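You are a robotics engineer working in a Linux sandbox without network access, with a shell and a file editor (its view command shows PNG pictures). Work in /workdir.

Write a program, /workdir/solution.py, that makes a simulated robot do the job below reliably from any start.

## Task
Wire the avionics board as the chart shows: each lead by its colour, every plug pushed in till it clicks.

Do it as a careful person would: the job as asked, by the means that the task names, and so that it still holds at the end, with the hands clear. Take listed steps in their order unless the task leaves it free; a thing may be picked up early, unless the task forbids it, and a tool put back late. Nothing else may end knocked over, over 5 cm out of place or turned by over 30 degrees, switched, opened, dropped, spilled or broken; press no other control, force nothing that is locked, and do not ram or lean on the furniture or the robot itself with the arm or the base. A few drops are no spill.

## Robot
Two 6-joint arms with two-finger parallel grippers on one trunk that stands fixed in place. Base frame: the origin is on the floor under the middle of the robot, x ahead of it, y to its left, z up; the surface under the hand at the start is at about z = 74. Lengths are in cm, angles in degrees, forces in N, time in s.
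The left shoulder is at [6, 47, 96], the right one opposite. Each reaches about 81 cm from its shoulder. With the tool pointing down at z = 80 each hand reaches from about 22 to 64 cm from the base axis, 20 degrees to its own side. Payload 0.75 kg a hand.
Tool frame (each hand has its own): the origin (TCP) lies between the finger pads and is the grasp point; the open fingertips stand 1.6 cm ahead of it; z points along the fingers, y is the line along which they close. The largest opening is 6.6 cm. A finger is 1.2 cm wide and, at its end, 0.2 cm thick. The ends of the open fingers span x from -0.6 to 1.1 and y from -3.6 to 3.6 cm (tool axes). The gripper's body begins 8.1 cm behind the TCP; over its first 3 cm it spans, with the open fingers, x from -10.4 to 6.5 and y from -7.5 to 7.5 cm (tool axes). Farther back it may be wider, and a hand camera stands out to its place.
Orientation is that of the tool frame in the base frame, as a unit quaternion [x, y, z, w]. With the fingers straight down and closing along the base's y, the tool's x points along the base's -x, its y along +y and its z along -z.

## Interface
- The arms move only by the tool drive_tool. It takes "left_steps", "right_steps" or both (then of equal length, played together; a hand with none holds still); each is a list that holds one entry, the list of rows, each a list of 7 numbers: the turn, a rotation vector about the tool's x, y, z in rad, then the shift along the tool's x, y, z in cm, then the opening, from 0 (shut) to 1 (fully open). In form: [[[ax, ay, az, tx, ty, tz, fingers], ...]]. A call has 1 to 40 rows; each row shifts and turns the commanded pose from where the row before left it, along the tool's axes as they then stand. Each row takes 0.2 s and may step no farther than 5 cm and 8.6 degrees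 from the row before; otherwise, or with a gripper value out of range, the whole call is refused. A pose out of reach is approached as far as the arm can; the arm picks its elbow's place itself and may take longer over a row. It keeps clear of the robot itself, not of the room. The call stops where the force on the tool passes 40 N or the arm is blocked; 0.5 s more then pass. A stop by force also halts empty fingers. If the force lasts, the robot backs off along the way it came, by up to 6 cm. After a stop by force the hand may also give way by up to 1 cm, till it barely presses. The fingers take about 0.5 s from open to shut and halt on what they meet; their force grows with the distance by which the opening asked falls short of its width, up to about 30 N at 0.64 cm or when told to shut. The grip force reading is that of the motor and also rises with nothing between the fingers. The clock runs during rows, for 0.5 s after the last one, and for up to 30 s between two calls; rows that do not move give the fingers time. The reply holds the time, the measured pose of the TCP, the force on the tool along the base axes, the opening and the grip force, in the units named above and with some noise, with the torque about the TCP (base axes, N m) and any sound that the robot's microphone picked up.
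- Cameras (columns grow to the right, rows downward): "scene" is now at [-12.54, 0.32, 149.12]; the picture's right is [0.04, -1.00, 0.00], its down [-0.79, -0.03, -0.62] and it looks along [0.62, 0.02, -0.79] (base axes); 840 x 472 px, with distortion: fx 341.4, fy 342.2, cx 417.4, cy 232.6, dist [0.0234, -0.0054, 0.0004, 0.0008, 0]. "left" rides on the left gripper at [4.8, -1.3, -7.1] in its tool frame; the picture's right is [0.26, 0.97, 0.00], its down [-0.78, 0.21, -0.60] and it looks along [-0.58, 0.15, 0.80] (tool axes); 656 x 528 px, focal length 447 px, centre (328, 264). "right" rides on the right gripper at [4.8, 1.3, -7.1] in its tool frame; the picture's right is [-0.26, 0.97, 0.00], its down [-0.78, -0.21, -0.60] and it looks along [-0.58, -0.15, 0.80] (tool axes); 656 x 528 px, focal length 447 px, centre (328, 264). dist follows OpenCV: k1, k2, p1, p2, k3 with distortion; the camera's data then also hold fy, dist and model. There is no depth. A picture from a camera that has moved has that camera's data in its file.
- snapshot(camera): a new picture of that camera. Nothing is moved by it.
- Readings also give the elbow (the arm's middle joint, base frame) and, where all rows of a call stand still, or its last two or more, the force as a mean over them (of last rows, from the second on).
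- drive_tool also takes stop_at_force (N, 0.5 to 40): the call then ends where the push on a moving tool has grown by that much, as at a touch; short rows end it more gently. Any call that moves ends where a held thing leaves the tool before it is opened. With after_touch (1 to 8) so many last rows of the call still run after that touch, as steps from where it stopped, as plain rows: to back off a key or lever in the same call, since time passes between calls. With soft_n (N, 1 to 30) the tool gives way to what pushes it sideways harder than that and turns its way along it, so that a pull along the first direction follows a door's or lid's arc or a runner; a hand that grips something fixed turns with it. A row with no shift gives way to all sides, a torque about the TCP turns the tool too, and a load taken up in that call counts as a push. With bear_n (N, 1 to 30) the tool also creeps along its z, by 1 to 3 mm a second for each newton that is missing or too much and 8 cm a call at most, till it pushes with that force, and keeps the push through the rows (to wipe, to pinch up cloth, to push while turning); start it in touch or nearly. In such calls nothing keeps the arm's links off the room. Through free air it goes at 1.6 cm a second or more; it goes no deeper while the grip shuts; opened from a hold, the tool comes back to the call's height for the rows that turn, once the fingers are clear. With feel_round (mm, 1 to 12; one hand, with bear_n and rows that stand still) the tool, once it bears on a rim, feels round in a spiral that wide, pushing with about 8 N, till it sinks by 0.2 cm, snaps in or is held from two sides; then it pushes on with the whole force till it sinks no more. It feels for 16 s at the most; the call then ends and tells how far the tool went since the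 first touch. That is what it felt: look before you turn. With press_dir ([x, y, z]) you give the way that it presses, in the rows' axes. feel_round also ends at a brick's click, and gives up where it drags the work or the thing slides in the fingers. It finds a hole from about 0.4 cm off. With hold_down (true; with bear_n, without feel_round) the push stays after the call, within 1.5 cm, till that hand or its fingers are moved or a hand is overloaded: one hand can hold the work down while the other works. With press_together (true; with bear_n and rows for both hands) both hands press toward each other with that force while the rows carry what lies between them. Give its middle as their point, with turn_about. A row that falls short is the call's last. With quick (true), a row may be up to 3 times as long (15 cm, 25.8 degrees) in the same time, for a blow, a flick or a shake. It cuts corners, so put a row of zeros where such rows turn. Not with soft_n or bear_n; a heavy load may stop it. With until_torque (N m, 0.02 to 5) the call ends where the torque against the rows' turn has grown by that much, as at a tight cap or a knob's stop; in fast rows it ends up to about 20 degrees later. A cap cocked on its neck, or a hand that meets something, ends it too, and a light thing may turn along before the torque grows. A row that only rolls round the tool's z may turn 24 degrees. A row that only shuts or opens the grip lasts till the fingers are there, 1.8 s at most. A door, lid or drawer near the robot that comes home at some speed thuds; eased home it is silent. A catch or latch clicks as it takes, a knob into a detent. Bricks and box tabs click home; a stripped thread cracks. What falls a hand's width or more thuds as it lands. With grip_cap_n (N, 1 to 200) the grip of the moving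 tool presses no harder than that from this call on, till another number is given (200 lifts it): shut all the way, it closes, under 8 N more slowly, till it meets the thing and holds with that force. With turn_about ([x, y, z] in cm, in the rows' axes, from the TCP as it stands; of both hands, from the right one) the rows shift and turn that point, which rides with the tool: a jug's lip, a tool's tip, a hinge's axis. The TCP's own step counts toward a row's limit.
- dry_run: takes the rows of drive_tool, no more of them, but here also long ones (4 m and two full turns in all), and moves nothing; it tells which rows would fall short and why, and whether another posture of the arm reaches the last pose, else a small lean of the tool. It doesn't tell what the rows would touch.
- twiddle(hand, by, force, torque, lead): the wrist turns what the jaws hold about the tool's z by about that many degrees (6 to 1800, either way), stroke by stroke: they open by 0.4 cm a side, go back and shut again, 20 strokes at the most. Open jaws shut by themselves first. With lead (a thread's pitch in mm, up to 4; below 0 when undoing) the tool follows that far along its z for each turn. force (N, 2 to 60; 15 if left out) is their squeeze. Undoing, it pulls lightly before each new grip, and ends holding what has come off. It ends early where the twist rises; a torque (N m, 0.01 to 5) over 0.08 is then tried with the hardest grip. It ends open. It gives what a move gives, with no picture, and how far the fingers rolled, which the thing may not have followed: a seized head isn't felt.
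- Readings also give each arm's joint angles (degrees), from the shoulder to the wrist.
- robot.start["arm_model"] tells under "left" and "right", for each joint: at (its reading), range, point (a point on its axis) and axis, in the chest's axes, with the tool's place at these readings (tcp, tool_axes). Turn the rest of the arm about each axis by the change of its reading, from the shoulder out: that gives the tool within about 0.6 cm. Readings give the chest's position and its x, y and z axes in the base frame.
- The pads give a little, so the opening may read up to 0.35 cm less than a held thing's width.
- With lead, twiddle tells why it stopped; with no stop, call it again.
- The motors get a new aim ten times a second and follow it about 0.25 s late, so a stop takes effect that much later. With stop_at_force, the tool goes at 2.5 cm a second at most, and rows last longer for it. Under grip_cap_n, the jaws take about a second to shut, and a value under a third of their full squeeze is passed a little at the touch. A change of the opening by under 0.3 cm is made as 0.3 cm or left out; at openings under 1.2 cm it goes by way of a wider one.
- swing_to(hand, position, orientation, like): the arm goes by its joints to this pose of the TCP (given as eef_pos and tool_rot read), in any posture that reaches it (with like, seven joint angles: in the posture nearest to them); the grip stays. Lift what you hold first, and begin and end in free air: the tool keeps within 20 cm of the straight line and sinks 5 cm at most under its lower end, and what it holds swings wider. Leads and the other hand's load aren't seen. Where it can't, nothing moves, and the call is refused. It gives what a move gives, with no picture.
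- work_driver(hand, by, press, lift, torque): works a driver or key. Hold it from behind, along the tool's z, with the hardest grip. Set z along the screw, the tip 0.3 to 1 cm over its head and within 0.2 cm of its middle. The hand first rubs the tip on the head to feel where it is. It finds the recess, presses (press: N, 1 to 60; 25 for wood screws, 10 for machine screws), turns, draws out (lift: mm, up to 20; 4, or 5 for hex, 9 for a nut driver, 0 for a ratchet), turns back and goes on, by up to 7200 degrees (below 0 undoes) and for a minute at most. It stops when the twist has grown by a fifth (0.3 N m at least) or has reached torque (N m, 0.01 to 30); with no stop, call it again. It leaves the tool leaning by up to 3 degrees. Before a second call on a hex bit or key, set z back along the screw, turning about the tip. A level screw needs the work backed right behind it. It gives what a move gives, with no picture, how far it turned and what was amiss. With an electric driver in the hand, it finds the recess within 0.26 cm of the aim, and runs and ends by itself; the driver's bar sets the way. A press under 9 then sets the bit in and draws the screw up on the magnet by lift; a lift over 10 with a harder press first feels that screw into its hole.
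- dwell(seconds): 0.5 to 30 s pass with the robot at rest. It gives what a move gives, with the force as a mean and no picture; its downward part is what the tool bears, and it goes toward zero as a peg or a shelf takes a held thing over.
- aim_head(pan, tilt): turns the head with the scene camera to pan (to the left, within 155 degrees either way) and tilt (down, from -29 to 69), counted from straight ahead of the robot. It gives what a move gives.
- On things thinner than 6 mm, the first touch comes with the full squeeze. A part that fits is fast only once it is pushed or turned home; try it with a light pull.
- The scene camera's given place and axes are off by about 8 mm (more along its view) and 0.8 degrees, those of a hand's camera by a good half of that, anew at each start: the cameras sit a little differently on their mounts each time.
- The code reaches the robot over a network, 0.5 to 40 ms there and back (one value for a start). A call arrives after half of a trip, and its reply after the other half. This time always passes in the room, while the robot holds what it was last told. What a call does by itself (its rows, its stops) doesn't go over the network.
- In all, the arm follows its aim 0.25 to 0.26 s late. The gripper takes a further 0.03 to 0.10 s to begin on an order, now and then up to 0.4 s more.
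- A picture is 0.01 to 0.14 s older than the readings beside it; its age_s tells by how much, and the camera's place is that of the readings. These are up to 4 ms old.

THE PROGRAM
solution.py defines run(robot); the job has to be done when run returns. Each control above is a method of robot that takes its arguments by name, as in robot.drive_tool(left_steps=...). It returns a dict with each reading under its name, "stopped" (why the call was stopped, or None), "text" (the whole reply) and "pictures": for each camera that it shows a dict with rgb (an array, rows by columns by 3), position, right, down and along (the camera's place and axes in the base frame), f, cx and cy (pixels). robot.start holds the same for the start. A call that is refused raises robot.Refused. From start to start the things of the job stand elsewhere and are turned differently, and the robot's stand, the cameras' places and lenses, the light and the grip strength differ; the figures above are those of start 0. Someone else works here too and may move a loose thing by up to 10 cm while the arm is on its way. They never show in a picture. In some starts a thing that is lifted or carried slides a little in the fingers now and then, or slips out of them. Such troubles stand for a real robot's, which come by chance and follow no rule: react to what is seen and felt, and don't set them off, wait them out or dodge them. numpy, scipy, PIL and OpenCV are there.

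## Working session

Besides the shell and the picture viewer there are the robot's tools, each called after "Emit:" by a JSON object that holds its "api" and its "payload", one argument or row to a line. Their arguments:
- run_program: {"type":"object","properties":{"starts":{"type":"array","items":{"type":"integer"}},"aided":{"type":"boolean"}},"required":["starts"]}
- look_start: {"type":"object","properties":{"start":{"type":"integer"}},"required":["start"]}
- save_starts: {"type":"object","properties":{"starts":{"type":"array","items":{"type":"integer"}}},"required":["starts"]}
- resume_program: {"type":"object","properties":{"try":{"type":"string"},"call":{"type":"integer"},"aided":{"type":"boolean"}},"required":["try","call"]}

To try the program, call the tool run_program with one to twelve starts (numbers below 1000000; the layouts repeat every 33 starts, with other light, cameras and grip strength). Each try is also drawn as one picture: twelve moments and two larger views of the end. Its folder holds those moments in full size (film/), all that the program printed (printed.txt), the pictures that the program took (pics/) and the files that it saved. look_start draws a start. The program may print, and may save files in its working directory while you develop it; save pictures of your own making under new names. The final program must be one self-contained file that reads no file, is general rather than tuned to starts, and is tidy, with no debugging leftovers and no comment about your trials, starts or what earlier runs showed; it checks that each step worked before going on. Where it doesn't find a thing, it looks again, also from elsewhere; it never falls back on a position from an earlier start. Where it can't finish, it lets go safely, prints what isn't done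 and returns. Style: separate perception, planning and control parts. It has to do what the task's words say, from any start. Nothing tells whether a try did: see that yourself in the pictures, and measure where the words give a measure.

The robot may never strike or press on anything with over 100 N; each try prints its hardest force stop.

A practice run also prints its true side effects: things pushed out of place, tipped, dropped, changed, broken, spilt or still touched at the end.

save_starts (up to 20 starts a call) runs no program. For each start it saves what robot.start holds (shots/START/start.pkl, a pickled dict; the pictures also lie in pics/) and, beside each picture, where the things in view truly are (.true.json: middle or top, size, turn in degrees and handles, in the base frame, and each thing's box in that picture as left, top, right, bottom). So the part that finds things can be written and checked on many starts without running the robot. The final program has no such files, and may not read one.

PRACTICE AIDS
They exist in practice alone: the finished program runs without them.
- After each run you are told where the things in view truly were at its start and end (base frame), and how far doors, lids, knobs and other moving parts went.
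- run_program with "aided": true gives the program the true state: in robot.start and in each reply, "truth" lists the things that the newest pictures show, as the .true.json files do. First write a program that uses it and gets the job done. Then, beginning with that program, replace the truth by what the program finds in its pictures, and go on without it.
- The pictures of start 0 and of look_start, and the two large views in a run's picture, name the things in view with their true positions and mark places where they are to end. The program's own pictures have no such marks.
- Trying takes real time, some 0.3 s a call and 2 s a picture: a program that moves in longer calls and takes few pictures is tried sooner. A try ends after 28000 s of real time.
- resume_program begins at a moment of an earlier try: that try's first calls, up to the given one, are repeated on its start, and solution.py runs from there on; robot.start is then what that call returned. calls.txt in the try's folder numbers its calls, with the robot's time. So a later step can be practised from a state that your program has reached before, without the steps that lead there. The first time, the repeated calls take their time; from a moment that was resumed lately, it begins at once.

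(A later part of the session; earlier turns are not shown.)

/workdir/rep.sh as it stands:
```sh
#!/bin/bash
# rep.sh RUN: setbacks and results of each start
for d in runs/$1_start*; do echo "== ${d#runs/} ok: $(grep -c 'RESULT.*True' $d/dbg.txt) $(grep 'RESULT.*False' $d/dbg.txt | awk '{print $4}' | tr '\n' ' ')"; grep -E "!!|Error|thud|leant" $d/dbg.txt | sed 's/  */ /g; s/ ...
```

Emit:
{"api": "run_program", "payload": {
  "starts": [30,31,32,3,5,7,12,13,16,22,26,28],
  "aided": true
}}

```text
start 30: the program ran to its end; ended at 866 s after 592 calls; force stops 0; side effects: none; picture: runs/019_start30/film.png
truly, at the start (base frame, cm): yellow lead middle [41.4, 28.3, 74.3]; yellow plug middle [27.5, 28.0, 74.6], turned -91.0 degrees; yellow plug middle [55.3, 27.4, 74.6], turned -91.0 degrees; green lead middle [44.0, -28.4, 74.3]; green plug middle [30.0, -28.7, 74.6], turned -86.0 degrees; green plug middle [57.8, -26.8, 74.6], turned -86.0 degrees; orange lead middle [40.2, 37.6, 74.3]; orange plug middle [26.3, 36.6, 74.6], turned -88.0 degrees; orange plug middle [54.2, 37.5, 74.6], turned -88.0 degrees; blue lead middle [47.8, -37.4, 74.4]; blue plug middle [34.6, -42.2, 74.6], turned -64.0 degrees; blue plug middle [60.9, -32.7, 74.6], turned -75.0 degrees; white lead middle [35.7, 21.2, 74.3]; white plug middle [22.2, 18.5, 74.5], turned -81.0 degrees; white plug middle [49.3, 22.9, 74.5], turned -81.0 degrees; red lead middle [37.0, -46.0, 74.3]
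truly, at the end (base frame, cm): yellow lead middle [45.8, 4.9, 83.7]; yellow plug middle [45.3, 11.0, 78.3], turned -99.0 degrees; yellow plug middle [40.3, 0.8, 78.3], turned 120.0 degrees; green lead middle [46.5, -5.3, 81.3]; green plug middle [45.3, -9.0, 78.4], turned -82.0 degrees; green plug middle [40.3, -2.4, 78.3], turned -40.0 degrees; orange lead middle [43.9, -5.1, 79.9]; orange plug middle [40.3, -5.6, 78.3], turned -179.0 degrees; orange plug middle [45.3, 1.0, 78.3], turned 149.0 degrees; blue lead middle [46.2, -13.9, 82.2]; blue plug middle [45.3, -19.0, 78.3], turned -151.0 degrees; blue plug middle [40.3, -8.8, 78.3], turned 54.0 degrees; white lead middle [30.5, 6.0, 80.7]; white plug middle [36.3, 0.8, 78.5], turned -90.0 degrees; white plug middle [30.6, 11.0, 78.5], turned -91.0 degrees; red lead middle [35.9, -3.4, 80.0]

start 31: the program ran to its end; ended at 919 s after 592 calls; force stops 0; side effects: none; picture: runs/019_start31/film.png
truly, at the start (base frame, cm): yellow lead middle [38.6, 22.8, 74.3]; yellow plug middle [24.8, 21.2, 74.6], turned -78.0 degrees; yellow plug middle [52.5, 22.7, 74.6], turned -83.0 degrees; green lead middle [38.6, -32.8, 74.3]; green plug middle [25.4, -28.1, 74.6], turned -107.0 degrees; green plug middle [52.1, -36.5, 74.6], turned -107.0 degrees; orange lead middle [40.4, 33.0, 74.3]; orange plug middle [26.4, 33.3, 74.6], turned -94.0 degrees; orange plug middle [54.3, 31.6, 74.6], turned -94.0 degrees; blue lead middle [52.7, -46.9, 74.3]; blue plug middle [38.8, -47.4, 74.6], turned -86.0 degrees; blue plug middle [66.6, -45.3, 74.6], turned -86.0 degrees; white lead middle [52.6, 21.3, 74.3]; white plug middle [39.4, 17.6, 74.5], turned -76.0 degrees; white plug middle [66.0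, 24.0, 74.5], turned -76.0 degrees; red lead middle [39.4, -52.3, 74.3]
truly, at the end (base frame, cm): yellow lead middle [51.1, -0.4, 82.9]; yellow plug middle [50.3, 6.0, 78.3], turned -98.0 degrees; yellow plug middle [45.3, -4.2, 78.3], turned 110.0 degrees; green lead middle [50.7, -8.8, 83.8]; green plug middle [45.3, -7.4, 78.3], turned -168.0 degrees; green plug middle [50.3, -14.0, 78.3], turned 101.0 degrees; orange lead middle [51.1, -8.8, 81.1]; orange plug middle [50.3, -4.0, 78.3], turned -110.0 degrees; orange plug middle [45.3, -10.6, 78.3], turned 99.0 degrees; blue lead middle [50.0, -20.1, 81.3]; blue plug middle [45.3, -13.8, 78.3], turned -20.0 degrees; blue plug middle [50.3, -24.0, 78.3], turned 52.0 degrees; white lead middle [41.2, 2.6, 83.1]; white plug middle [35.6, 6.0, 78.5], turned -91.0 degrees; white plug middle [41.3, -4.3, 78.5], turned -90.0 degrees; red lead middle [40.9, -8.8, 80.3]

start 32: the program ran to its end; ended at 927 s after 641 calls; force stops 0; side effects: none; picture: runs/019_start32/film.png
truly, at the start (base frame, cm): yellow lead middle [47.1, 26.2, 74.4]; yellow plug middle [33.3, 24.4, 74.6], turned -88.0 degrees; yellow plug middle [61.1, 26.6, 74.6], turned -91.0 degrees; green lead middle [44.2, -28.7, 74.3]; green plug middle [30.6, -25.5, 74.6], turned -101.0 degrees; green plug middle [58.0, -30.8, 74.6], turned -101.0 degrees; orange lead middle [43.7, 36.8, 74.3]; orange plug middle [29.7, 37.4, 74.6], turned -95.0 degrees; orange plug middle [57.5, 35.1, 74.6], turned -95.0 degrees; blue lead middle [44.7, -39.7, 74.3]; blue plug middle [30.8, -38.9, 74.6], turned -91.0 degrees; blue plug middle [58.6, -39.4, 74.6], turned -91.0 degrees; white lead middle [53.8, 23.0, 74.3]; white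 plug middle [40.1, 22.3, 74.5], turned -92.0 degrees; white plug middle [67.5, 22.6, 74.5], turned -94.0 degrees; red lead middle [44.7, -46.5, 74.3]
truly, at the end (base frame, cm): yellow lead middle [56.2, 5.2, 82.7]; yellow plug middle [55.3, 11.0, 78.3], turned -91.0 degrees; yellow plug middle [50.3, 0.8, 78.3], turned 146.0 degrees; green lead middle [56.5, -5.2, 81.8]; green plug middle [55.3, -9.0, 78.3], turned -81.0 degrees; green plug middle [50.3, -2.4, 78.3], turned -34.0 degrees; orange lead middle [56.4, -3.8, 81.7]; orange plug middle [55.3, 1.0, 78.3], turned -100.0 degrees; orange plug middle [50.3, -5.6, 78.3], turned 120.0 degrees; blue lead middle [54.0, -13.9, 83.3]; blue plug middle [50.3, -8.8, 78.3], turned -21.0 degrees; blue plug middle [55.3, -19.0, 78.3], turned -107.0 degrees; white lead middle [46.2, 7.9, 82.3]; white plug middle [40.6, 11.0, 78.5], turned -90.0 degrees; white plug middle [46.3, 0.8, 78.5], turned -90.0 degrees; red lead middle [46.0, -3.5, 80.2]

start 3: the program ran to its end; ended at 805 s after 522 calls; force stops 0; side effects: none; picture: runs/019_start3/film.png
truly, at the start (base frame, cm): yellow lead middle [39.2, 27.9, 74.3]; yellow plug middle [25.2, 28.2, 74.6], turned -94.0 degrees; yellow plug middle [53.1, 26.7, 74.6], turned -93.0 degrees; green lead middle [37.0, -27.1, 74.3]; green plug middle [23.1, -25.8, 74.6], turned -93.0 degrees; green plug middle [50.9, -27.4, 74.6], turned -93.0 degrees; orange lead middle [48.3, 38.6, 74.3]; orange plug middle [34.4, 37.8, 74.6], turned -89.0 degrees; orange plug middle [62.3, 38.3, 74.6], turned -89.0 degrees; blue lead middle [37.9, -39.8, 74.3]; blue plug middle [24.0, -39.7, 74.6], turned -90.0 degrees; blue plug middle [51.4, -36.8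, 74.6], turned -75.0 degrees; white lead middle [39.8, 22.9, 74.3]; white plug middle [26.0, 23.2, 74.5], turned -94.0 degrees; white plug middle [53.4, 21.5, 74.5], turned -94.0 degrees; red lead middle [50.9, -40.1, 74.3]
truly, at the end (base frame, cm): yellow lead middle [51.1, 4.9, 83.2]; yellow plug middle [50.3, 11.0, 78.3], turned -100.0 degrees; yellow plug middle [45.3, 0.8, 78.3], turned 132.0 degrees; green lead middle [51.2, -4.1, 83.0]; green plug middle [45.3, -2.4, 78.3], turned -177.0 degrees; green plug middle [50.3, -9.0, 78.3], turned 100.0 degrees; orange lead middle [48.7, -5.1, 80.0]; orange plug middle [45.3, -5.6, 78.3], turned 180.0 degrees; orange plug middle [50.3, 1.0, 78.3], turned 143.0 degrees; blue lead middle [51.3, -13.8, 81.9]; blue plug middle [50.3, -19.0, 78.3], turned -119.0 degrees; blue plug middle [45.3, -8.8, 78.3], turned 28.0 degrees; white lead middle [41.6, 6.6, 81.7]; white plug middle [41.3, 0.8, 78.5], turned -90.0 degrees; white plug middle [35.6, 11.0, 78.5], turned -90.0 degrees; red lead middle [41.2, -4.3, 80.2]

start 5: the program ran to its end; ended at 870 s after 599 calls; force stops 0; side effects: none; picture: runs/019_start5/film.png
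truly, at the start (base frame, cm): yellow lead middle [42.9, 27.8, 74.3]; yellow plug middle [29.0, 27.2, 74.6], turned -90.0 degrees; yellow plug middle [56.9, 27.1, 74.6], turned -90.0 degrees; green lead middle [44.8, -31.8, 74.3]; green plug middle [30.8, -31.2, 74.6], turned -90.0 degrees; green plug middle [58.7, -31.3, 74.6], turned -90.0 degrees; orange lead middle [56.9, 39.2, 74.3]; orange plug middle [43.3, 42.1, 74.6], turned -105.0 degrees; orange plug middle [70.3, 35.1, 74.6], turned -105.0 degrees; blue lead middle [48.5, -39.0, 74.3]; blue plug middle [34.5, -38.4, 74.6], turned -90.0 degrees; blue plug middle [62.4, -38.4, 74.6], turned -90.0 degrees; white lead middle [42.6, 20.6, 74.3]; white plug middle [29.2, 17.9, 74.5], turned -81.0 degrees; white plug middle [56.3, 22.2, 74.5], turned -81.0 degrees; red lead middle [52.5, -44.2, 74.3]
truly, at the end (base frame, cm): yellow lead middle [56.3, 5.1, 82.6]; yellow plug middle [55.3, 11.0, 78.3], turned -92.0 degrees; yellow plug middle [50.3, 0.8, 78.2], turned 133.0 degrees; green lead middle [56.5, -5.2, 81.7]; green plug middle [55.3, -9.0, 78.3], turned -84.0 degrees; green plug middle [50.3, -2.4, 78.3], turned -24.0 degrees; orange lead middle [56.3, -3.5, 81.6]; orange plug middle [55.3, 1.0, 78.3], turned 133.0 degrees; orange plug middle [50.3, -5.6, 78.3], turned -60.0 degrees; blue lead middle [54.6, -14.0, 82.8]; blue plug middle [50.3, -8.8, 78.3], turned -21.0 degrees; blue plug middle [55.3, -19.0, 78.3], turned -131.0 degrees; white lead middle [44.0, 4.9, 85.2]; white plug middle [46.3, 0.8, 78.5], turned 90.0 degrees; white plug middle [40.6, 11.0, 78.5], turned 89.0 degrees; red lead middle [46.0, -3.5, 80.2]

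start 7: the program ran to its end; ended at 808 s after 531 calls; force stops 0; side effects: none; picture: runs/019_start7/film.png
truly, at the start (base frame, cm): yellow lead middle [38.8, 20.7, 74.3]; yellow plug middle [24.9, 19.9, 74.6], turned -89.0 degrees; yellow plug middle [52.8, 20.4, 74.6], turned -89.0 degrees; green lead middle [49.4, -37.5, 74.3]; green plug middle [35.5, -37.3, 74.6], turned -88.0 degrees; green plug middle [63.4, -36.5, 74.6], turned -88.0 degrees; orange lead middle [49.6, 33.2, 74.3]; orange plug middle [36.0, 30.1, 74.6], turned -80.0 degrees; orange plug middle [63.4, 35.2, 74.6], turned -80.0 degrees; blue lead middle [40.0, -45.6, 74.3]; blue plug middle [26.1, -45.1, 74.6], turned -90.0 degrees; blue plug middle [54.0, -45.0, 74.6], turned -90.0 degrees; white lead middle [41.0, 15.0, 74.3]; white plug middle [27.5, 12.6, 74.5], turned -82.0 degrees; white plug middle [54.7, 16.4, 74.5], turned -82.0 degrees; red lead middle [48.7, -50.1, 74.3]
truly, at the end (base frame, cm): yellow lead middle [51.2, -0.4, 82.9]; yellow plug middle [50.3, 6.0, 78.3], turned -103.0 degrees; yellow plug middle [45.3, -4.2, 78.3], turned 104.0 degrees; green lead middle [51.4, -10.0, 82.0]; green plug middle [50.3, -14.0, 78.3], turned -79.0 degrees; green plug middle [45.3, -7.4, 78.3], turned -28.0 degrees; orange lead middle [51.4, -8.9, 81.9]; orange plug middle [50.3, -4.0, 78.3], turned -109.0 degrees; orange plug middle [45.3, -10.6, 78.3], turned 101.0 degrees; blue lead middle [49.6, -20.2, 81.1]; blue plug middle [45.3, -13.8, 78.3], turned -19.0 degrees; blue plug middle [50.3, -24.0, 78.3], turned 36.0 degrees; white lead middle [40.7, 1.4, 84.8]; white plug middle [41.3, -4.2, 78.5], turned -89.0 degrees; white plug middle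 [35.6, 6.0, 78.5], turned 89.0 degrees; red lead middle [41.1, -9.1, 80.2]

start 12: the program ran to its end; ended at 839 s after 543 calls; force stops 0; side effects: none; picture: runs/019_start12/film.png
truly, at the start (base frame, cm): yellow lead middle [37.3, 10.8, 74.3]; yellow plug middle [24.3, 6.0, 74.6], turned -75.0 degrees; yellow plug middle [50.8, 14.6, 74.6], turned -72.0 degrees; green lead middle [41.5, -41.9, 74.4]; green plug middle [28.5, -37.9, 74.6], turned -115.0 degrees; green plug middle [55.2, -41.2, 74.6], turned -86.0 degrees; orange lead middle [50.7, 29.7, 74.3]; orange plug middle [37.3, 33.4, 74.6], turned -108.0 degrees; orange plug middle [63.9, 24.9, 74.6], turned -108.0 degrees; blue lead middle [47.9, -51.3, 74.3]; blue plug middle [33.9, -51.4, 74.6], turned -87.0 degrees; blue plug middle [61.8, -50.1, 74.6], turned -87.0 degrees; white lead middle [44.7, 11.4, 74.3]; white plug middle [31.1, 12.7, 74.5], turned -105.0 degrees; white plug middle [58.4, 11.3, 74.5], turned -84.0 degrees; red lead middle [49.4, -43.1, 74.3]
truly, at the end (base frame, cm): yellow lead middle [50.1, -6.0, 83.8]; yellow plug middle [45.3, -9.2, 78.3], turned -179.0 degrees; yellow plug middle [50.3, 1.0, 78.3], turned 79.0 degrees; green lead middle [51.5, -14.6, 81.9]; green plug middle [50.3, -19.0, 78.3], turned -80.0 degrees; orange lead middle [49.7, -13.7, 79.5]; orange plug middle [50.3, -9.0, 78.2], turned -130.0 degrees; orange plug middle [45.3, -15.6, 78.3], turned 117.0 degrees; blue lead middle [49.4, -25.1, 81.2]; blue plug middle [45.3, -18.8, 78.3], turned -22.0 degrees; blue plug middle [50.3, -29.0, 78.2], turned -89.0 degrees; white lead middle [41.3, -4.3, 80.8]; white plug middle [35.7, 1.0, 78.5], turned 90.0 degrees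; white plug middle [41.3, -9.2, 78.5], turned 91.0 degrees; red lead middle [41.0, -13.4, 80.0]; red plug middle [41.3, -12.4, 78.5], turned -90.0 degrees

start 13: the program ran to its end; ended at 775 s after 520 calls; force stops 0; side effects: none; picture: runs/019_start13/film.png
truly, at the start (base frame, cm): yellow lead middle [41.9, 21.1, 74.4]; yellow plug middle [28.1, 19.2, 74.6], turned -86.0 degrees; yellow plug middle [55.9, 21.4, 74.6], turned -92.0 degrees; green lead middle [39.9, -30.9, 74.3]; green plug middle [25.9, -30.0, 74.6], turned -91.0 degrees; green plug middle [53.8, -30.6, 74.6], turned -91.0 degrees; orange lead middle [40.3, 37.4, 74.3]; orange plug middle [26.4, 36.7, 74.6], turned -89.0 degrees; orange plug middle [54.3, 37.0, 74.6], turned -89.0 degrees; blue lead middle [41.8, -39.8, 74.3]; blue plug middle [27.9, -39.0, 74.6], turned -91.0 degrees; blue plug middle [55.8, -39.5, 74.6], turned -91.0 degrees; white lead middle [48.7, 21.0, 74.3]; white plug middle [35.2, 23.0, 74.5], turned -95.0 degrees; white plug middle [61.8, 17.0, 74.5], turned -102.0 degrees; red lead middle [42.0, -48.5, 74.3]
truly, at the end (base frame, cm): yellow lead middle [51.2, 5.3, 83.2]; yellow plug middle [50.3, 11.0, 78.3], turned -100.0 degrees; yellow plug middle [45.3, 0.8, 78.2], turned 134.0 degrees; green lead middle [51.5, -5.2, 81.6]; green plug middle [50.3, -9.0, 78.3], turned -81.0 degrees; green plug middle [45.3, -2.4, 78.3], turned -35.0 degrees; orange lead middle [51.2, -3.8, 81.2]; orange plug middle [50.3, 1.0, 78.3], turned -100.0 degrees; orange plug middle [45.3, -5.6, 78.3], turned 116.0 degrees; blue lead middle [51.3, -13.7, 82.0]; blue plug middle [50.3, -19.0, 78.3], turned -121.0 degrees; blue plug middle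 [45.3, -8.8, 78.3], turned 28.0 degrees; white lead middle [41.8, 6.4, 81.5]; white plug middle [41.3, 0.8, 78.5], turned -90.0 degrees; white plug middle [35.7, 11.0, 78.5], turned -89.0 degrees; red lead middle [41.1, -4.1, 80.2]

start 16: the program ran to its end; ended at 799 s after 517 calls; force stops 0; side effects: none; picture: runs/019_start16/film.png
truly, at the start (base frame, cm): yellow lead middle [53.0, 28.7, 74.3]; yellow plug middle [39.0, 28.5, 74.6], turned -92.0 degrees; yellow plug middle [66.9, 27.7, 74.6], turned -92.0 degrees; green lead middle [50.6, -34.1, 74.3]; green plug middle [37.6, -29.2, 74.6], turned -107.0 degrees; green plug middle [64.1, -37.6, 74.6], turned -103.0 degrees; orange lead middle [49.7, 39.7, 74.3]; orange plug middle [35.9, 41.9, 74.6], turned -102.0 degrees; orange plug middle [63.2, 36.4, 74.6], turned -102.0 degrees; blue lead middle [41.8, -39.9, 74.3]; blue plug middle [27.9, -39.7, 74.6], turned -89.0 degrees; blue plug middle [55.8, -39.0, 74.6], turned -89.0 degrees; white lead middle [53.7, 21.9, 74.3]; white plug middle [40.1, 23.4, 74.5], turned -99.0 degrees; white plug middle [67.2, 19.3, 74.5], turned -99.0 degrees; red lead middle [43.5, -47.1, 74.3]
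truly, at the end (base frame, cm): yellow lead middle [51.3, 5.0, 82.8]; yellow plug middle [50.3, 11.0, 78.3], turned -100.0 degrees; yellow plug middle [45.3, 0.8, 78.3], turned 133.0 degrees; green lead middle [51.4, -5.3, 81.5]; green plug middle [50.3, -9.0, 78.3], turned -80.0 degrees; green plug middle [45.3, -2.4, 78.3], turned -41.0 degrees; orange lead middle [51.1, -3.8, 81.2]; orange plug middle [50.3, 1.0, 78.3], turned -102.0 degrees; orange plug middle [45.3, -5.6, 78.3], turned 114.0 degrees; blue lead middle [51.3, -13.8, 82.0]; blue plug middle [50.3, -19.0, 78.3], turned -120.0 degrees; blue plug middle [45.3, -8.8, 78.3], turned 31.0 degrees; white lead middle [41.7, 6.4, 81.6]; white plug middle [41.3, 0.8, 78.5], turned -90.0 degrees; white plug middle [35.7, 11.0, 78.5], turned -89.0 degrees; red lead middle [41.5, -4.1, 79.6]

start 22: the program ran to its end; ended at 837 s after 573 calls; force stops 0; side effects: none; picture: runs/019_start22/film.png
truly, at the start (base frame, cm): yellow lead middle [50.3, 20.4, 74.3]; yellow plug middle [36.3, 20.6, 74.6], turned -93.0 degrees; yellow plug middle [64.2, 19.0, 74.6], turned -93.0 degrees; green lead middle [47.7, -34.1, 74.3]; green plug middle [33.8, -32.7, 74.6], turned -93.0 degrees; green plug middle [61.6, -34.2, 74.6], turned -93.0 degrees; orange lead middle [56.4, 33.6, 74.3]; orange plug middle [42.8, 30.2, 74.6], turned -78.0 degrees; orange plug middle [70.2, 35.8, 74.6], turned -78.0 degrees; blue lead middle [46.7, -42.1, 74.3]; blue plug middle [32.9, -42.9, 74.6], turned -89.0 degrees; blue plug middle [60.3, -39.8, 74.6], turned -90.0 degrees; white lead middle [45.4, 13.8, 74.3]; white plug middle [32.0, 11.0, 74.5], turned -81.0 degrees; white plug middle [59.0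, 15.4, 74.5], turned -81.0 degrees; red lead middle [51.1, -49.7, 74.3]
truly, at the end (base frame, cm): yellow lead middle [56.2, -0.1, 83.0]; yellow plug middle [55.3, 6.0, 78.3], turned -97.0 degrees; yellow plug middle [50.3, -4.2, 78.3], turned 120.0 degrees; green lead middle [56.4, -9.5, 82.4]; green plug middle [55.3, -14.0, 78.3], turned -80.0 degrees; green plug middle [50.3, -7.4, 78.3], turned 16.0 degrees; orange lead middle [56.2, -9.2, 82.5]; orange plug middle [55.3, -4.0, 78.3], turned -121.0 degrees; orange plug middle [50.3, -10.6, 78.3], turned 103.0 degrees; blue lead middle [53.8, -19.0, 82.5]; blue plug middle [50.3, -13.8, 78.3], turned -20.0 degrees; blue plug middle [55.3, -24.0, 78.3], turned -125.0 degrees; white lead middle [43.2, 0.3, 81.5]; white plug middle [46.3, -4.2, 78.5], turned 90.0 degrees; white plug middle [40.7, 6.0, 78.5], turned -90.0 degrees; red lead middle [45.7, -8.1, 79.9]

start 26: the program ran to its end; ended at 1979 s after 1220 calls; force stops 0; side effects: av blue lead a on the floor; av blue lead b on the floor; picture: runs/019_start26/film.png
truly, at the start (base frame, cm): yellow lead middle [45.2, 23.1, 74.3]; yellow plug middle [31.3, 22.1, 74.6], turned -88.0 degrees; yellow plug middle [59.2, 23.0, 74.6], turned -88.0 degrees; green lead middle [50.1, -40.3, 74.3]; green plug middle [36.5, -37.2, 74.6], turned -100.0 degrees; green plug middle [63.9, -42.0, 74.6], turned -95.0 degrees; orange lead middle [52.7, 31.4, 74.3]; orange plug middle [38.8, 30.0, 74.6], turned -87.0 degrees; orange plug middle [66.7, 31.6, 74.6], turned -87.0 degrees; blue lead middle [37.7, -49.0, 74.3]; blue plug middle [24.1, -52.1, 74.6], turned -75.0 degrees; blue plug middle [51.0, -44.8, 74.6], turned -74.0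 degrees; white lead middle [39.6, 14.5, 74.3]; white plug middle [25.9, 12.9, 74.5], turned -86.0 degrees; white plug middle [53.3, 15.0, 74.5], turned -86.0 degrees; red lead middle [52.7, -51.0, 74.3]
truly, at the end (base frame, cm): yellow lead middle [51.1, -0.4, 82.9]; yellow plug middle [50.3, 6.0, 78.3], turned -100.0 degrees; yellow plug middle [45.3, -4.2, 78.3], turned 108.0 degrees; green lead middle [51.5, -10.1, 82.0]; green plug middle [50.3, -14.0, 78.3], turned -80.0 degrees; green plug middle [45.3, -7.4, 78.3], turned -45.0 degrees; orange lead middle [51.4, -8.9, 82.0]; orange plug middle [50.3, -4.0, 78.3], turned -111.0 degrees; orange plug middle [45.3, -10.6, 78.2], turned 103.0 degrees; white lead middle [41.8, 1.6, 81.6]; white plug middle [41.3, -4.2, 78.5], turned -90.0 degrees; white plug middle [35.7, 6.0, 78.5], turned -89.0 degrees; red lead middle [40.8, -12.6, 82.0]; red plug middle [34.9, -11.6, 78.5], turned -118.0 degrees; red plug middle [41.3, -7.4, 78.5], turned 12.0 degrees; black lead middle [40.6, -7.1, 84.8]

start 28: the program ran to its end; ended at 835 s after 542 calls; force stops 1, the hardest at 40 N; side effects: none; picture: runs/019_start28/film.png
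truly, at the start (base frame, cm): yellow lead middle [51.1, 21.0, 74.3]; yellow plug middle [37.3, 19.0, 74.6], turned -84.0 degrees; yellow plug middle [65.0, 22.0, 74.6], turned -84.0 degrees; green lead middle [54.7, -39.2, 74.4]; green plug middle [41.8, -33.9, 74.6], turned -108.0 degrees; green plug middle [68.0, -43.4, 74.6], turned -109.0 degrees; orange lead middle [45.8, 31.6, 74.3]; orange plug middle [31.8, 31.2, 74.6], turned -91.0 degrees; orange plug middle [59.7, 30.8, 74.6], turned -91.0 degrees; blue lead middle [45.7, -43.7, 74.3]; blue plug middle [31.8, -43.0, 74.6], turned -90.0 degrees; blue plug middle [59.7, -43.2, 74.6], turned -90.0 degrees; white lead middle [43.6, 16.2, 74.3]; white plug middle [30.0, 14.4, 74.5], turned -85.0 degrees; white plug middle [57.3, 16.9, 74.5], turned -85.0 degrees; red lead middle [42.0, -50.8, 74.3]
truly, at the end (base frame, cm): yellow lead middle [53.2, 0.8, 79.5]; yellow plug middle [50.3, -4.2, 78.3], turned -157.0 degrees; yellow plug middle [55.3, 6.0, 78.3], turned 79.0 degrees; green lead middle [56.5, -9.5, 82.3]; green plug middle [55.3, -14.0, 78.3], turned -80.0 degrees; green plug middle [50.3, -7.4, 78.3], turned 27.0 degrees; orange lead middle [56.2, -9.3, 82.5]; orange plug middle [55.3, -4.0, 78.3], turned -119.0 degrees; orange plug middle [50.3, -10.6, 78.3], turned 94.0 degrees; blue lead middle [53.5, -19.5, 82.7]; blue plug middle [50.3, -13.8, 78.3], turned -20.0 degrees; blue plug middle [55.3, -24.0, 78.3], turned -138.0 degrees; white lead middle [46.0, 2.1, 84.4]; white plug middle [40.7, 6.0, 78.5], turned -91.0 degrees; white plug middle [46.3, -4.2, 78.5], turned 90.0 degrees; red lead middle [46.3, -8.5, 80.9]
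```

```bash
cd /workdir && ./rep.sh 019 2>&1 | cut -c1-220 | head -150
```

```text
== 019_start12 ok: 8 
== 019_start13 ok: 8 
== 019_start16 ok: 8 
== 019_start22 ok: 8 
== 019_start26 ok: 6 blue purple 
 361 >> heard: thud, thud, thud
 464 blue: the lead is not to be seen
 543 blue: the lead is not to be seen
 616 blue: the lead is not to be seen
 689 blue: the lead is not to be seen
 760 blue: the lead is not to be seen
 832 blue: the lead is not to be seen
 899 blue: the lead is not to be seen
 961 blue: the lead is not to be seen
 1031 blue: the lead is not to be seen
 1096 blue: the lead is not to be seen
 1163 blue: the lead is not to be seen
 1344 purple: no place to pass the lead
 1345 purple: no place to pass the lead
 1346 purple: no place to pass the lead
 1384 purple: no place to pass the lead
 1386 purple: no place to pass the lead
 1387 purple: no place to pass the lead
 1426 purple: no place to pass the lead
 1427 purple: no place to pass the lead
 1428 purple: no place to pass the lead
 1466 purple: no place to pass the lead
 1467 purple: no place to pass the lead
 1642 blue: the lead is not to be seen
 1711 blue: the lead is not to be seen
 1782 blue: the lead is not to be seen
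 1851 blue: the lead is not to be seen
 1917 blue: the lead is not to be seen
 if time.time() - T0 > D.get('limit', 4200): raise TimeoutError('real time is up')
TimeoutError: real time is up
== 019_start28 ok: 8 
 702 red: a push was stopped: stopped in row 3 (left hand): the force on the tool passed its limit a
== 019_start3 ok: 8 
== 019_start30 ok: 8 
 123 orange: the plug doesn't go into ELEVATOR
 135 orange: the plug has shifted in the fingers
== 019_start31 ok: 8 
 756 purple: the hanging plug is not where it can be taken
== 019_start32 ok: 8 
 474 black: the plug doesn't go into 5 V
== 019_start5 ok: 8 
 399 yellow: the plug is stuck in AILERON
== 019_start7 ok: 8 
```

```bash
cd /workdir; ls; wc -l src/*
```

```text
__pycache__
aims.pkl
aims.py
b1.pkl
b2.pkl
bench.py
build.sh
bview.py
cal17.pkl
cases.pkl
dbg.py
dbg.txt
dev.py
e1.py
e2.py
ed.py
ex_am.py
ex_base.py
ex_base2.py
ex_base3.py
exp.py
fake
fake.py
ft1.py
full.py
k.pkl
keys.py
lab1.py
log.pkl
mk.py
mkbench.py
mont.py
p1.py
p2.py
p3.py
pics
rep.sh
runs
sfm.pkl
sfm.py
sh.sh
shots
show.py
solution.py
src
src_v1
src_v2
src_v3
src_v4
src_v5
src_v6
start0
t1.py
t10.py
t11.py
t12.py
t13.py
t14.py
t15.py
t16.py
t17.py
t18.py
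t19.py
t2.py
t20.py
t21.py
t22.py
t23.py
t24.py
t25.py
t26.py
t27.py
t28.py
t29.py
t3.py
t30.py
t31.py
t32.py
t33.py
t34.py
t35.py
t36.py
t37.py
t38.py
t39.py
t4.py
t40.py
t41.py
t42.py
t43.py
t44.py
t45.py
t46.py
t47.py
t48.py
t49.py
t5.py
t50.py
t51.py
t52.py
t53.py
t54.py
t55.py
t56.py
t57.py
t58.py
t59.py
t6.py
t60.py
t61.py
t7.py
t8.py
t9.py
v
wb.py
    11 src/0_head.py
   166 src/a_geometry.py
   111 src/b_models.py
   151 src/c_picture.py
   256 src/d_plugs.py
   242 src/e_board.py
   209 src/f_planning.py
   177 src/g_control.py
   676 src/h_skills.py
   253 src/i_job.py
  2252 total
```

```bash
cd /workdir && cat src/i_job.py
```

```text
# =============================================================================
# The job
# =============================================================================

@dataclass
class Plan:
    """Which hand plugs into which socket first, and how each hand has to hold the lead for that."""
    cost: float
    side: str
    socket: str
    holds: dict


@dataclass
class Pick:
    """A hand that can take a lying plug, and the lead that lies across its cord, if any."""
    cost: float
    side: str
    sighting: Sighting
    cover: Lead


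class Job(Skills):
    """Decides each next step from what is in the hands and in the sockets."""
    NEW_GRIP_COST, TAKE_OVER_COST, SWAP_COST, FAIR_GRASP_COST = 25, 12, 2, 30
    MOST_STEPS, MOST_SETBACKS = 40, 10
    # Places to look for a lead, nearest first: x, and the distance aside from the board's middle.
    LOOKOUTS = (((39, 27), (39, 40)), ((27, 22), (27, 42), (54, 27), (54, 44)), ((28, 6), (42, 8), (40, 54)))

    def __init__(self, robot):
        super().__init__(robot)
        self.surveys, self.failed_grasps, self.stalls = {}, [], 0
        self.failures = dict.fromkeys(CHART, 0)

    def open_sockets(self):
        return [name for name in self.lead.sockets if name not in self.planner.seated]

    # ---- choosing

    def new_holds(self, by_cord=False):
        if by_cord:
            return [Hold(grip_pose(CORD_GRIP, CORD_SLANT), by_cord)]
        return [Hold(grip_pose(PLUG_GRIP, SLANT, across)) for across in ([False] if self.lead.plug.round else [False, True])]

    def possible_holds(self, side, new):
        """Costed holds: the new ones that the hand could take, and the one of their kind that it has."""
        present = self.holds.get(side)
        kept = [(0, present)] if present and present.by_cord == new[0].by_cord and not present.spoilt else []
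        return kept + [(self.NEW_GRIP_COST * bool(present), hold) for hold in new]

    def fitting_holds(self, side, socket, seated):
        """The new holds with which a hand can get at a socket, each with its cost."""
        options = [self.easiest_seating(side, socket, [(0, new)], seated)[:2] for new in self.new_holds()]
        return [option for option in options if option[0] < np.inf]

    def easiest_seating(self, side, socket, holds, seated):
        """The cheapest of the costed holds for a socket: cost, hold and stance."""
        options = ((cost + stance.cost, hold, stance) for cost, hold in holds for stance in self.seatings(side, socket, hold.grip, seated))
        return cheapest(options) or (np.inf, None, None)

    def plan(self):
        options = []
        lower = min(SIDES, key=lambda side: self.hands.tool(side)[2, 3] if side in self.holds else 0)
        for (socket, second), side in product(permutations(self.lead.sockets), SIDES):
            other, then = OTHER[side], {**self.planner.seated, socket: self.lead.plug}
            cost, hold, stance = self.easiest_seating(side, socket, self.possible_holds(side, self.new_holds()), self.planner.seated)
            if stance is None:
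                continue
            cost += self.SWAP_COST * (side != lower)
            shared = self.easiest_seating(other, second, self.possible_holds(other, self.new_holds()), then)[:2]
            again = self.fitting_holds(side, second, then) if shared[0] > self.TAKE_OVER_COST else []
            alone = [(self.TAKE_OVER_COST + more + extra, cord)
                     for more, _ in again for extra, cord in self.possible_holds(other, self.new_holds(by_cord=True))]
            options += [(cost + more, stance, socket, {side: hold, other: helping}) for more, helping in (shared, *alone)]
        best = Plan(np.inf, None, None, None)
        for cost, stance, socket, holds in sorted(options, key=first):
            if cost < best.cost:
                cost += min(waiting for waiting, _ in self.waiting_places(OTHER[stance.side], holds, stance))
                if cost < best.cost:
                    best = Plan(cost, stance.side, socket, holds)
        if best.cost == np.inf:
            raise Setback("the hands can't get at the sockets")
        return best

    def lying_options(self, picture):
        for sighting in lying_plugs(picture, self.lead, self.calibration.board()):
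            run, cover = follow_cord(picture, self.lead, sighting)
            failures = sum(np.linalg.norm(place - sighting.middle) < 2 for place in self.failed_grasps)
            doubt = 40 * ramp(sighting.mark, 0.9, 0.6) + 8 * clutter(picture, self.lead, sighting) + 12 * failures
            doubt += 6 * ramp(run, 20, 5) if cover else 25 * ramp(run, 6, 3)
            for side in SIDES:
                cost = doubt + min(grasp[0] for grasp in self.table_grasps(side, sighting))
                yield Pick(cost, side, sighting, cover if sighting.mark > 0.85 else None)

    def search(self):
        """The ways to pick the lead up, cheapest first. It looks farther afield only while none is fair."""
        picks = []
        for places in self.LOOKOUTS:
            for lookout in product(SIDES, places):
                if lookout not in self.surveys:
                    self.surveys[lookout] = self.survey(lookout[0], *lookout[1])
                if self.surveys[lookout] is not None:
                    picks += self.lying_options(self.surveys[lookout])
            picks.sort(key=lambda pick: pick.cost)
            if picks and picks[0].cost < self.FAIR_GRASP_COST:
                break
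        return picks

    def goes_first(self, cover):
        """A lead with round plugs rolls far when one is drawn from under it, so it is taken before that one."""
        return cover.plug.round and not self.failures[cover] and not any(name in self.planner.seated for name in cover.sockets)

    def fetch(self, passed=()):
        """Finds the lead, or turns to one that lies across it, and takes the plug that is easiest to get at."""
        picks = self.search()
        for pick in picks:
            if pick.cover and pick.cover not in passed and self.goes_first(pick.cover):
                passed, self.lead = (*passed, self.lead), pick.cover
                return self.fetch(passed)
        if not picks or picks[0].cost == np.inf:
            raise Setback("the lead lies out of reach" if picks else "the lead is not to be seen")
        self.surveys = {lookout: picture for lookout, picture in self.surveys.items() if lookout[0] != picks[0].side}
        self.failed_grasps.append(picks[0].sighting.middle)
        self.take_from_table(picks[0].side, picks[0].sighting)

    # ---- doing

    def start_afresh(self):
        """Pulls out the end that is seated, to have the whole lead in hand again."""
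        socket = next(name for name in self.lead.sockets if name in self.planner.seated)
        others = {name: plug for name, plug in self.planner.seated.items() if name != socket}
        best = cheapest(self.easiest_seating(side, socket, [(0, new) for new in self.new_holds()], others)
                        for side in SIDES if side not in self.holds)
        if best is None:
            return self.lay_down() if self.holds else self.give_up()
        self.unplug(socket, *best[1:])

    @staticmethod
    def give_up():
        raise Setback("the hands can't get at the sockets")

    def finish_second_end(self, socket):
        """With one end seated. A hand that has only the cord passes the plug under its fingers to the other."""
        for side, hold in self.holds.items():
            if hold.by_cord and OTHER[side] in self.holds:
                self.let_go(side)
                return self.rest(side)
        for side, hold in self.holds.items():
            if self.stalls < 3 and hold.by_cord:
                wanted = self.fitting_holds(OTHER[side], socket, self.planner.seated)
                if wanted:
                    return self.pass_loose_plug(side, wanted)
            elif self.stalls < 3 and not hold.spoilt and self.easiest_seating(side, socket, [(0, hold)], self.planner.seated)[1]:
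                return self.plug_in(side, socket)
        self.start_afresh()

    def next_step(self):
        self.check_holds()
        sockets = self.open_sockets()
        if len(sockets) == 1:
            return self.finish_second_end(sockets[0])
        if not self.holds:
            return self.fetch()
        plan = self.plan()
        if len(self.holds) == 1:
            holder = next(iter(self.holds))
            return self.lay_down() if self.stalls > 3 else self.pass_loose_plug(holder, [(0, plan.holds[OTHER[holder]])])
        for side in reversed(list(self.holds)):
            if plan.holds[side] is not self.holds[side] or (self.stalls > 2 and side == plan.side):
                return self.release_end(side)
        self.plug_in(plan.side, plan.socket)

    def recover(self):
        """Takes the push off, and gets the empty hands out of the way."""
        self.surveys.clear()
        for side in SIDES:
            self.hands.relax(side)
        self.forget_lost_holds()
        for side in SIDES:
            if side not in self.holds:
                self.hands.set_gap(side, max(self.arms[side].gap, 2))
                if self.hands.tool(side)[2, 3] < self.rest_pose(side)[2, 3] - 3:
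                    self.back_off(side)
                self.rest(side)

    def wire(self, lead):
        """Plugs in both ends of a lead, or of one that has to go before it."""
        self.lead, self.failed_grasps = lead, []
        self.stalls, setbacks, shaken = 0, 0, False
        for _ in range(self.MOST_STEPS):
            self.planner.whim = min(6, 2 * self.stalls)
            try:
                if shaken:
                    shaken = False
                    self.recover()
                if not self.open_sockets() or setbacks > self.MOST_SETBACKS:
                    break
                self.next_step()
                self.stalls = 0
            except Setback as setback:
                print(f"{self.lead.colour} lead: {setback}")
                self.stalls, setbacks, shaken = self.stalls + 1, setbacks + 1, True
        self.empty_hands()
        self.failures[self.lead] += bool(self.open_sockets())

    def empty_hands(self):
        self.planner.whim = 0
        try:
            self.lay_down()
        except Setback:
            for side in self.holds:
                self.hands.set_gap(side, 3)
            self.holds.clear()

    def unfinished(self):
        return [lead for lead in CHART if any(name not in self.planner.seated for name in lead.sockets)]

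    def look_over(self):
        """Clears the hands away, and forgets the plugs that turn out to be no longer in their sockets."""
        try:
            self.recover()
            for side in SIDES:
                for name in self.open_holes(side):
                    del self.planner.seated[name]
        except Setback as setback:
            print(f"Looking the board over: {setback}")

    def wire_all(self):
        """Takes the leads in their order. One that is heard to come out is put right at once, one that fails at the end."""
        for _ in range(2 * len(CHART)):
            leads, pops = [lead for lead in self.unfinished() if self.failures[lead] < 2], self.hands.pops
            if not leads:
                return
            self.wire(min(leads, key=self.failures.get))
            if self.hands.pops > pops or len(leads) == 1:
                self.look_over()


def run(robot):
    job = Job(robot)
    for _ in range(3):
        try:
            job.get_ready()
            break
        except Setback as setback:
            print(f"Getting ready: {setback}")
    else:
        print("Not done: no lead is plugged in.")
        return
    job.wire_all()
    for lead in job.unfinished():
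        print(f"Not done: the {lead.colour} lead.")
```

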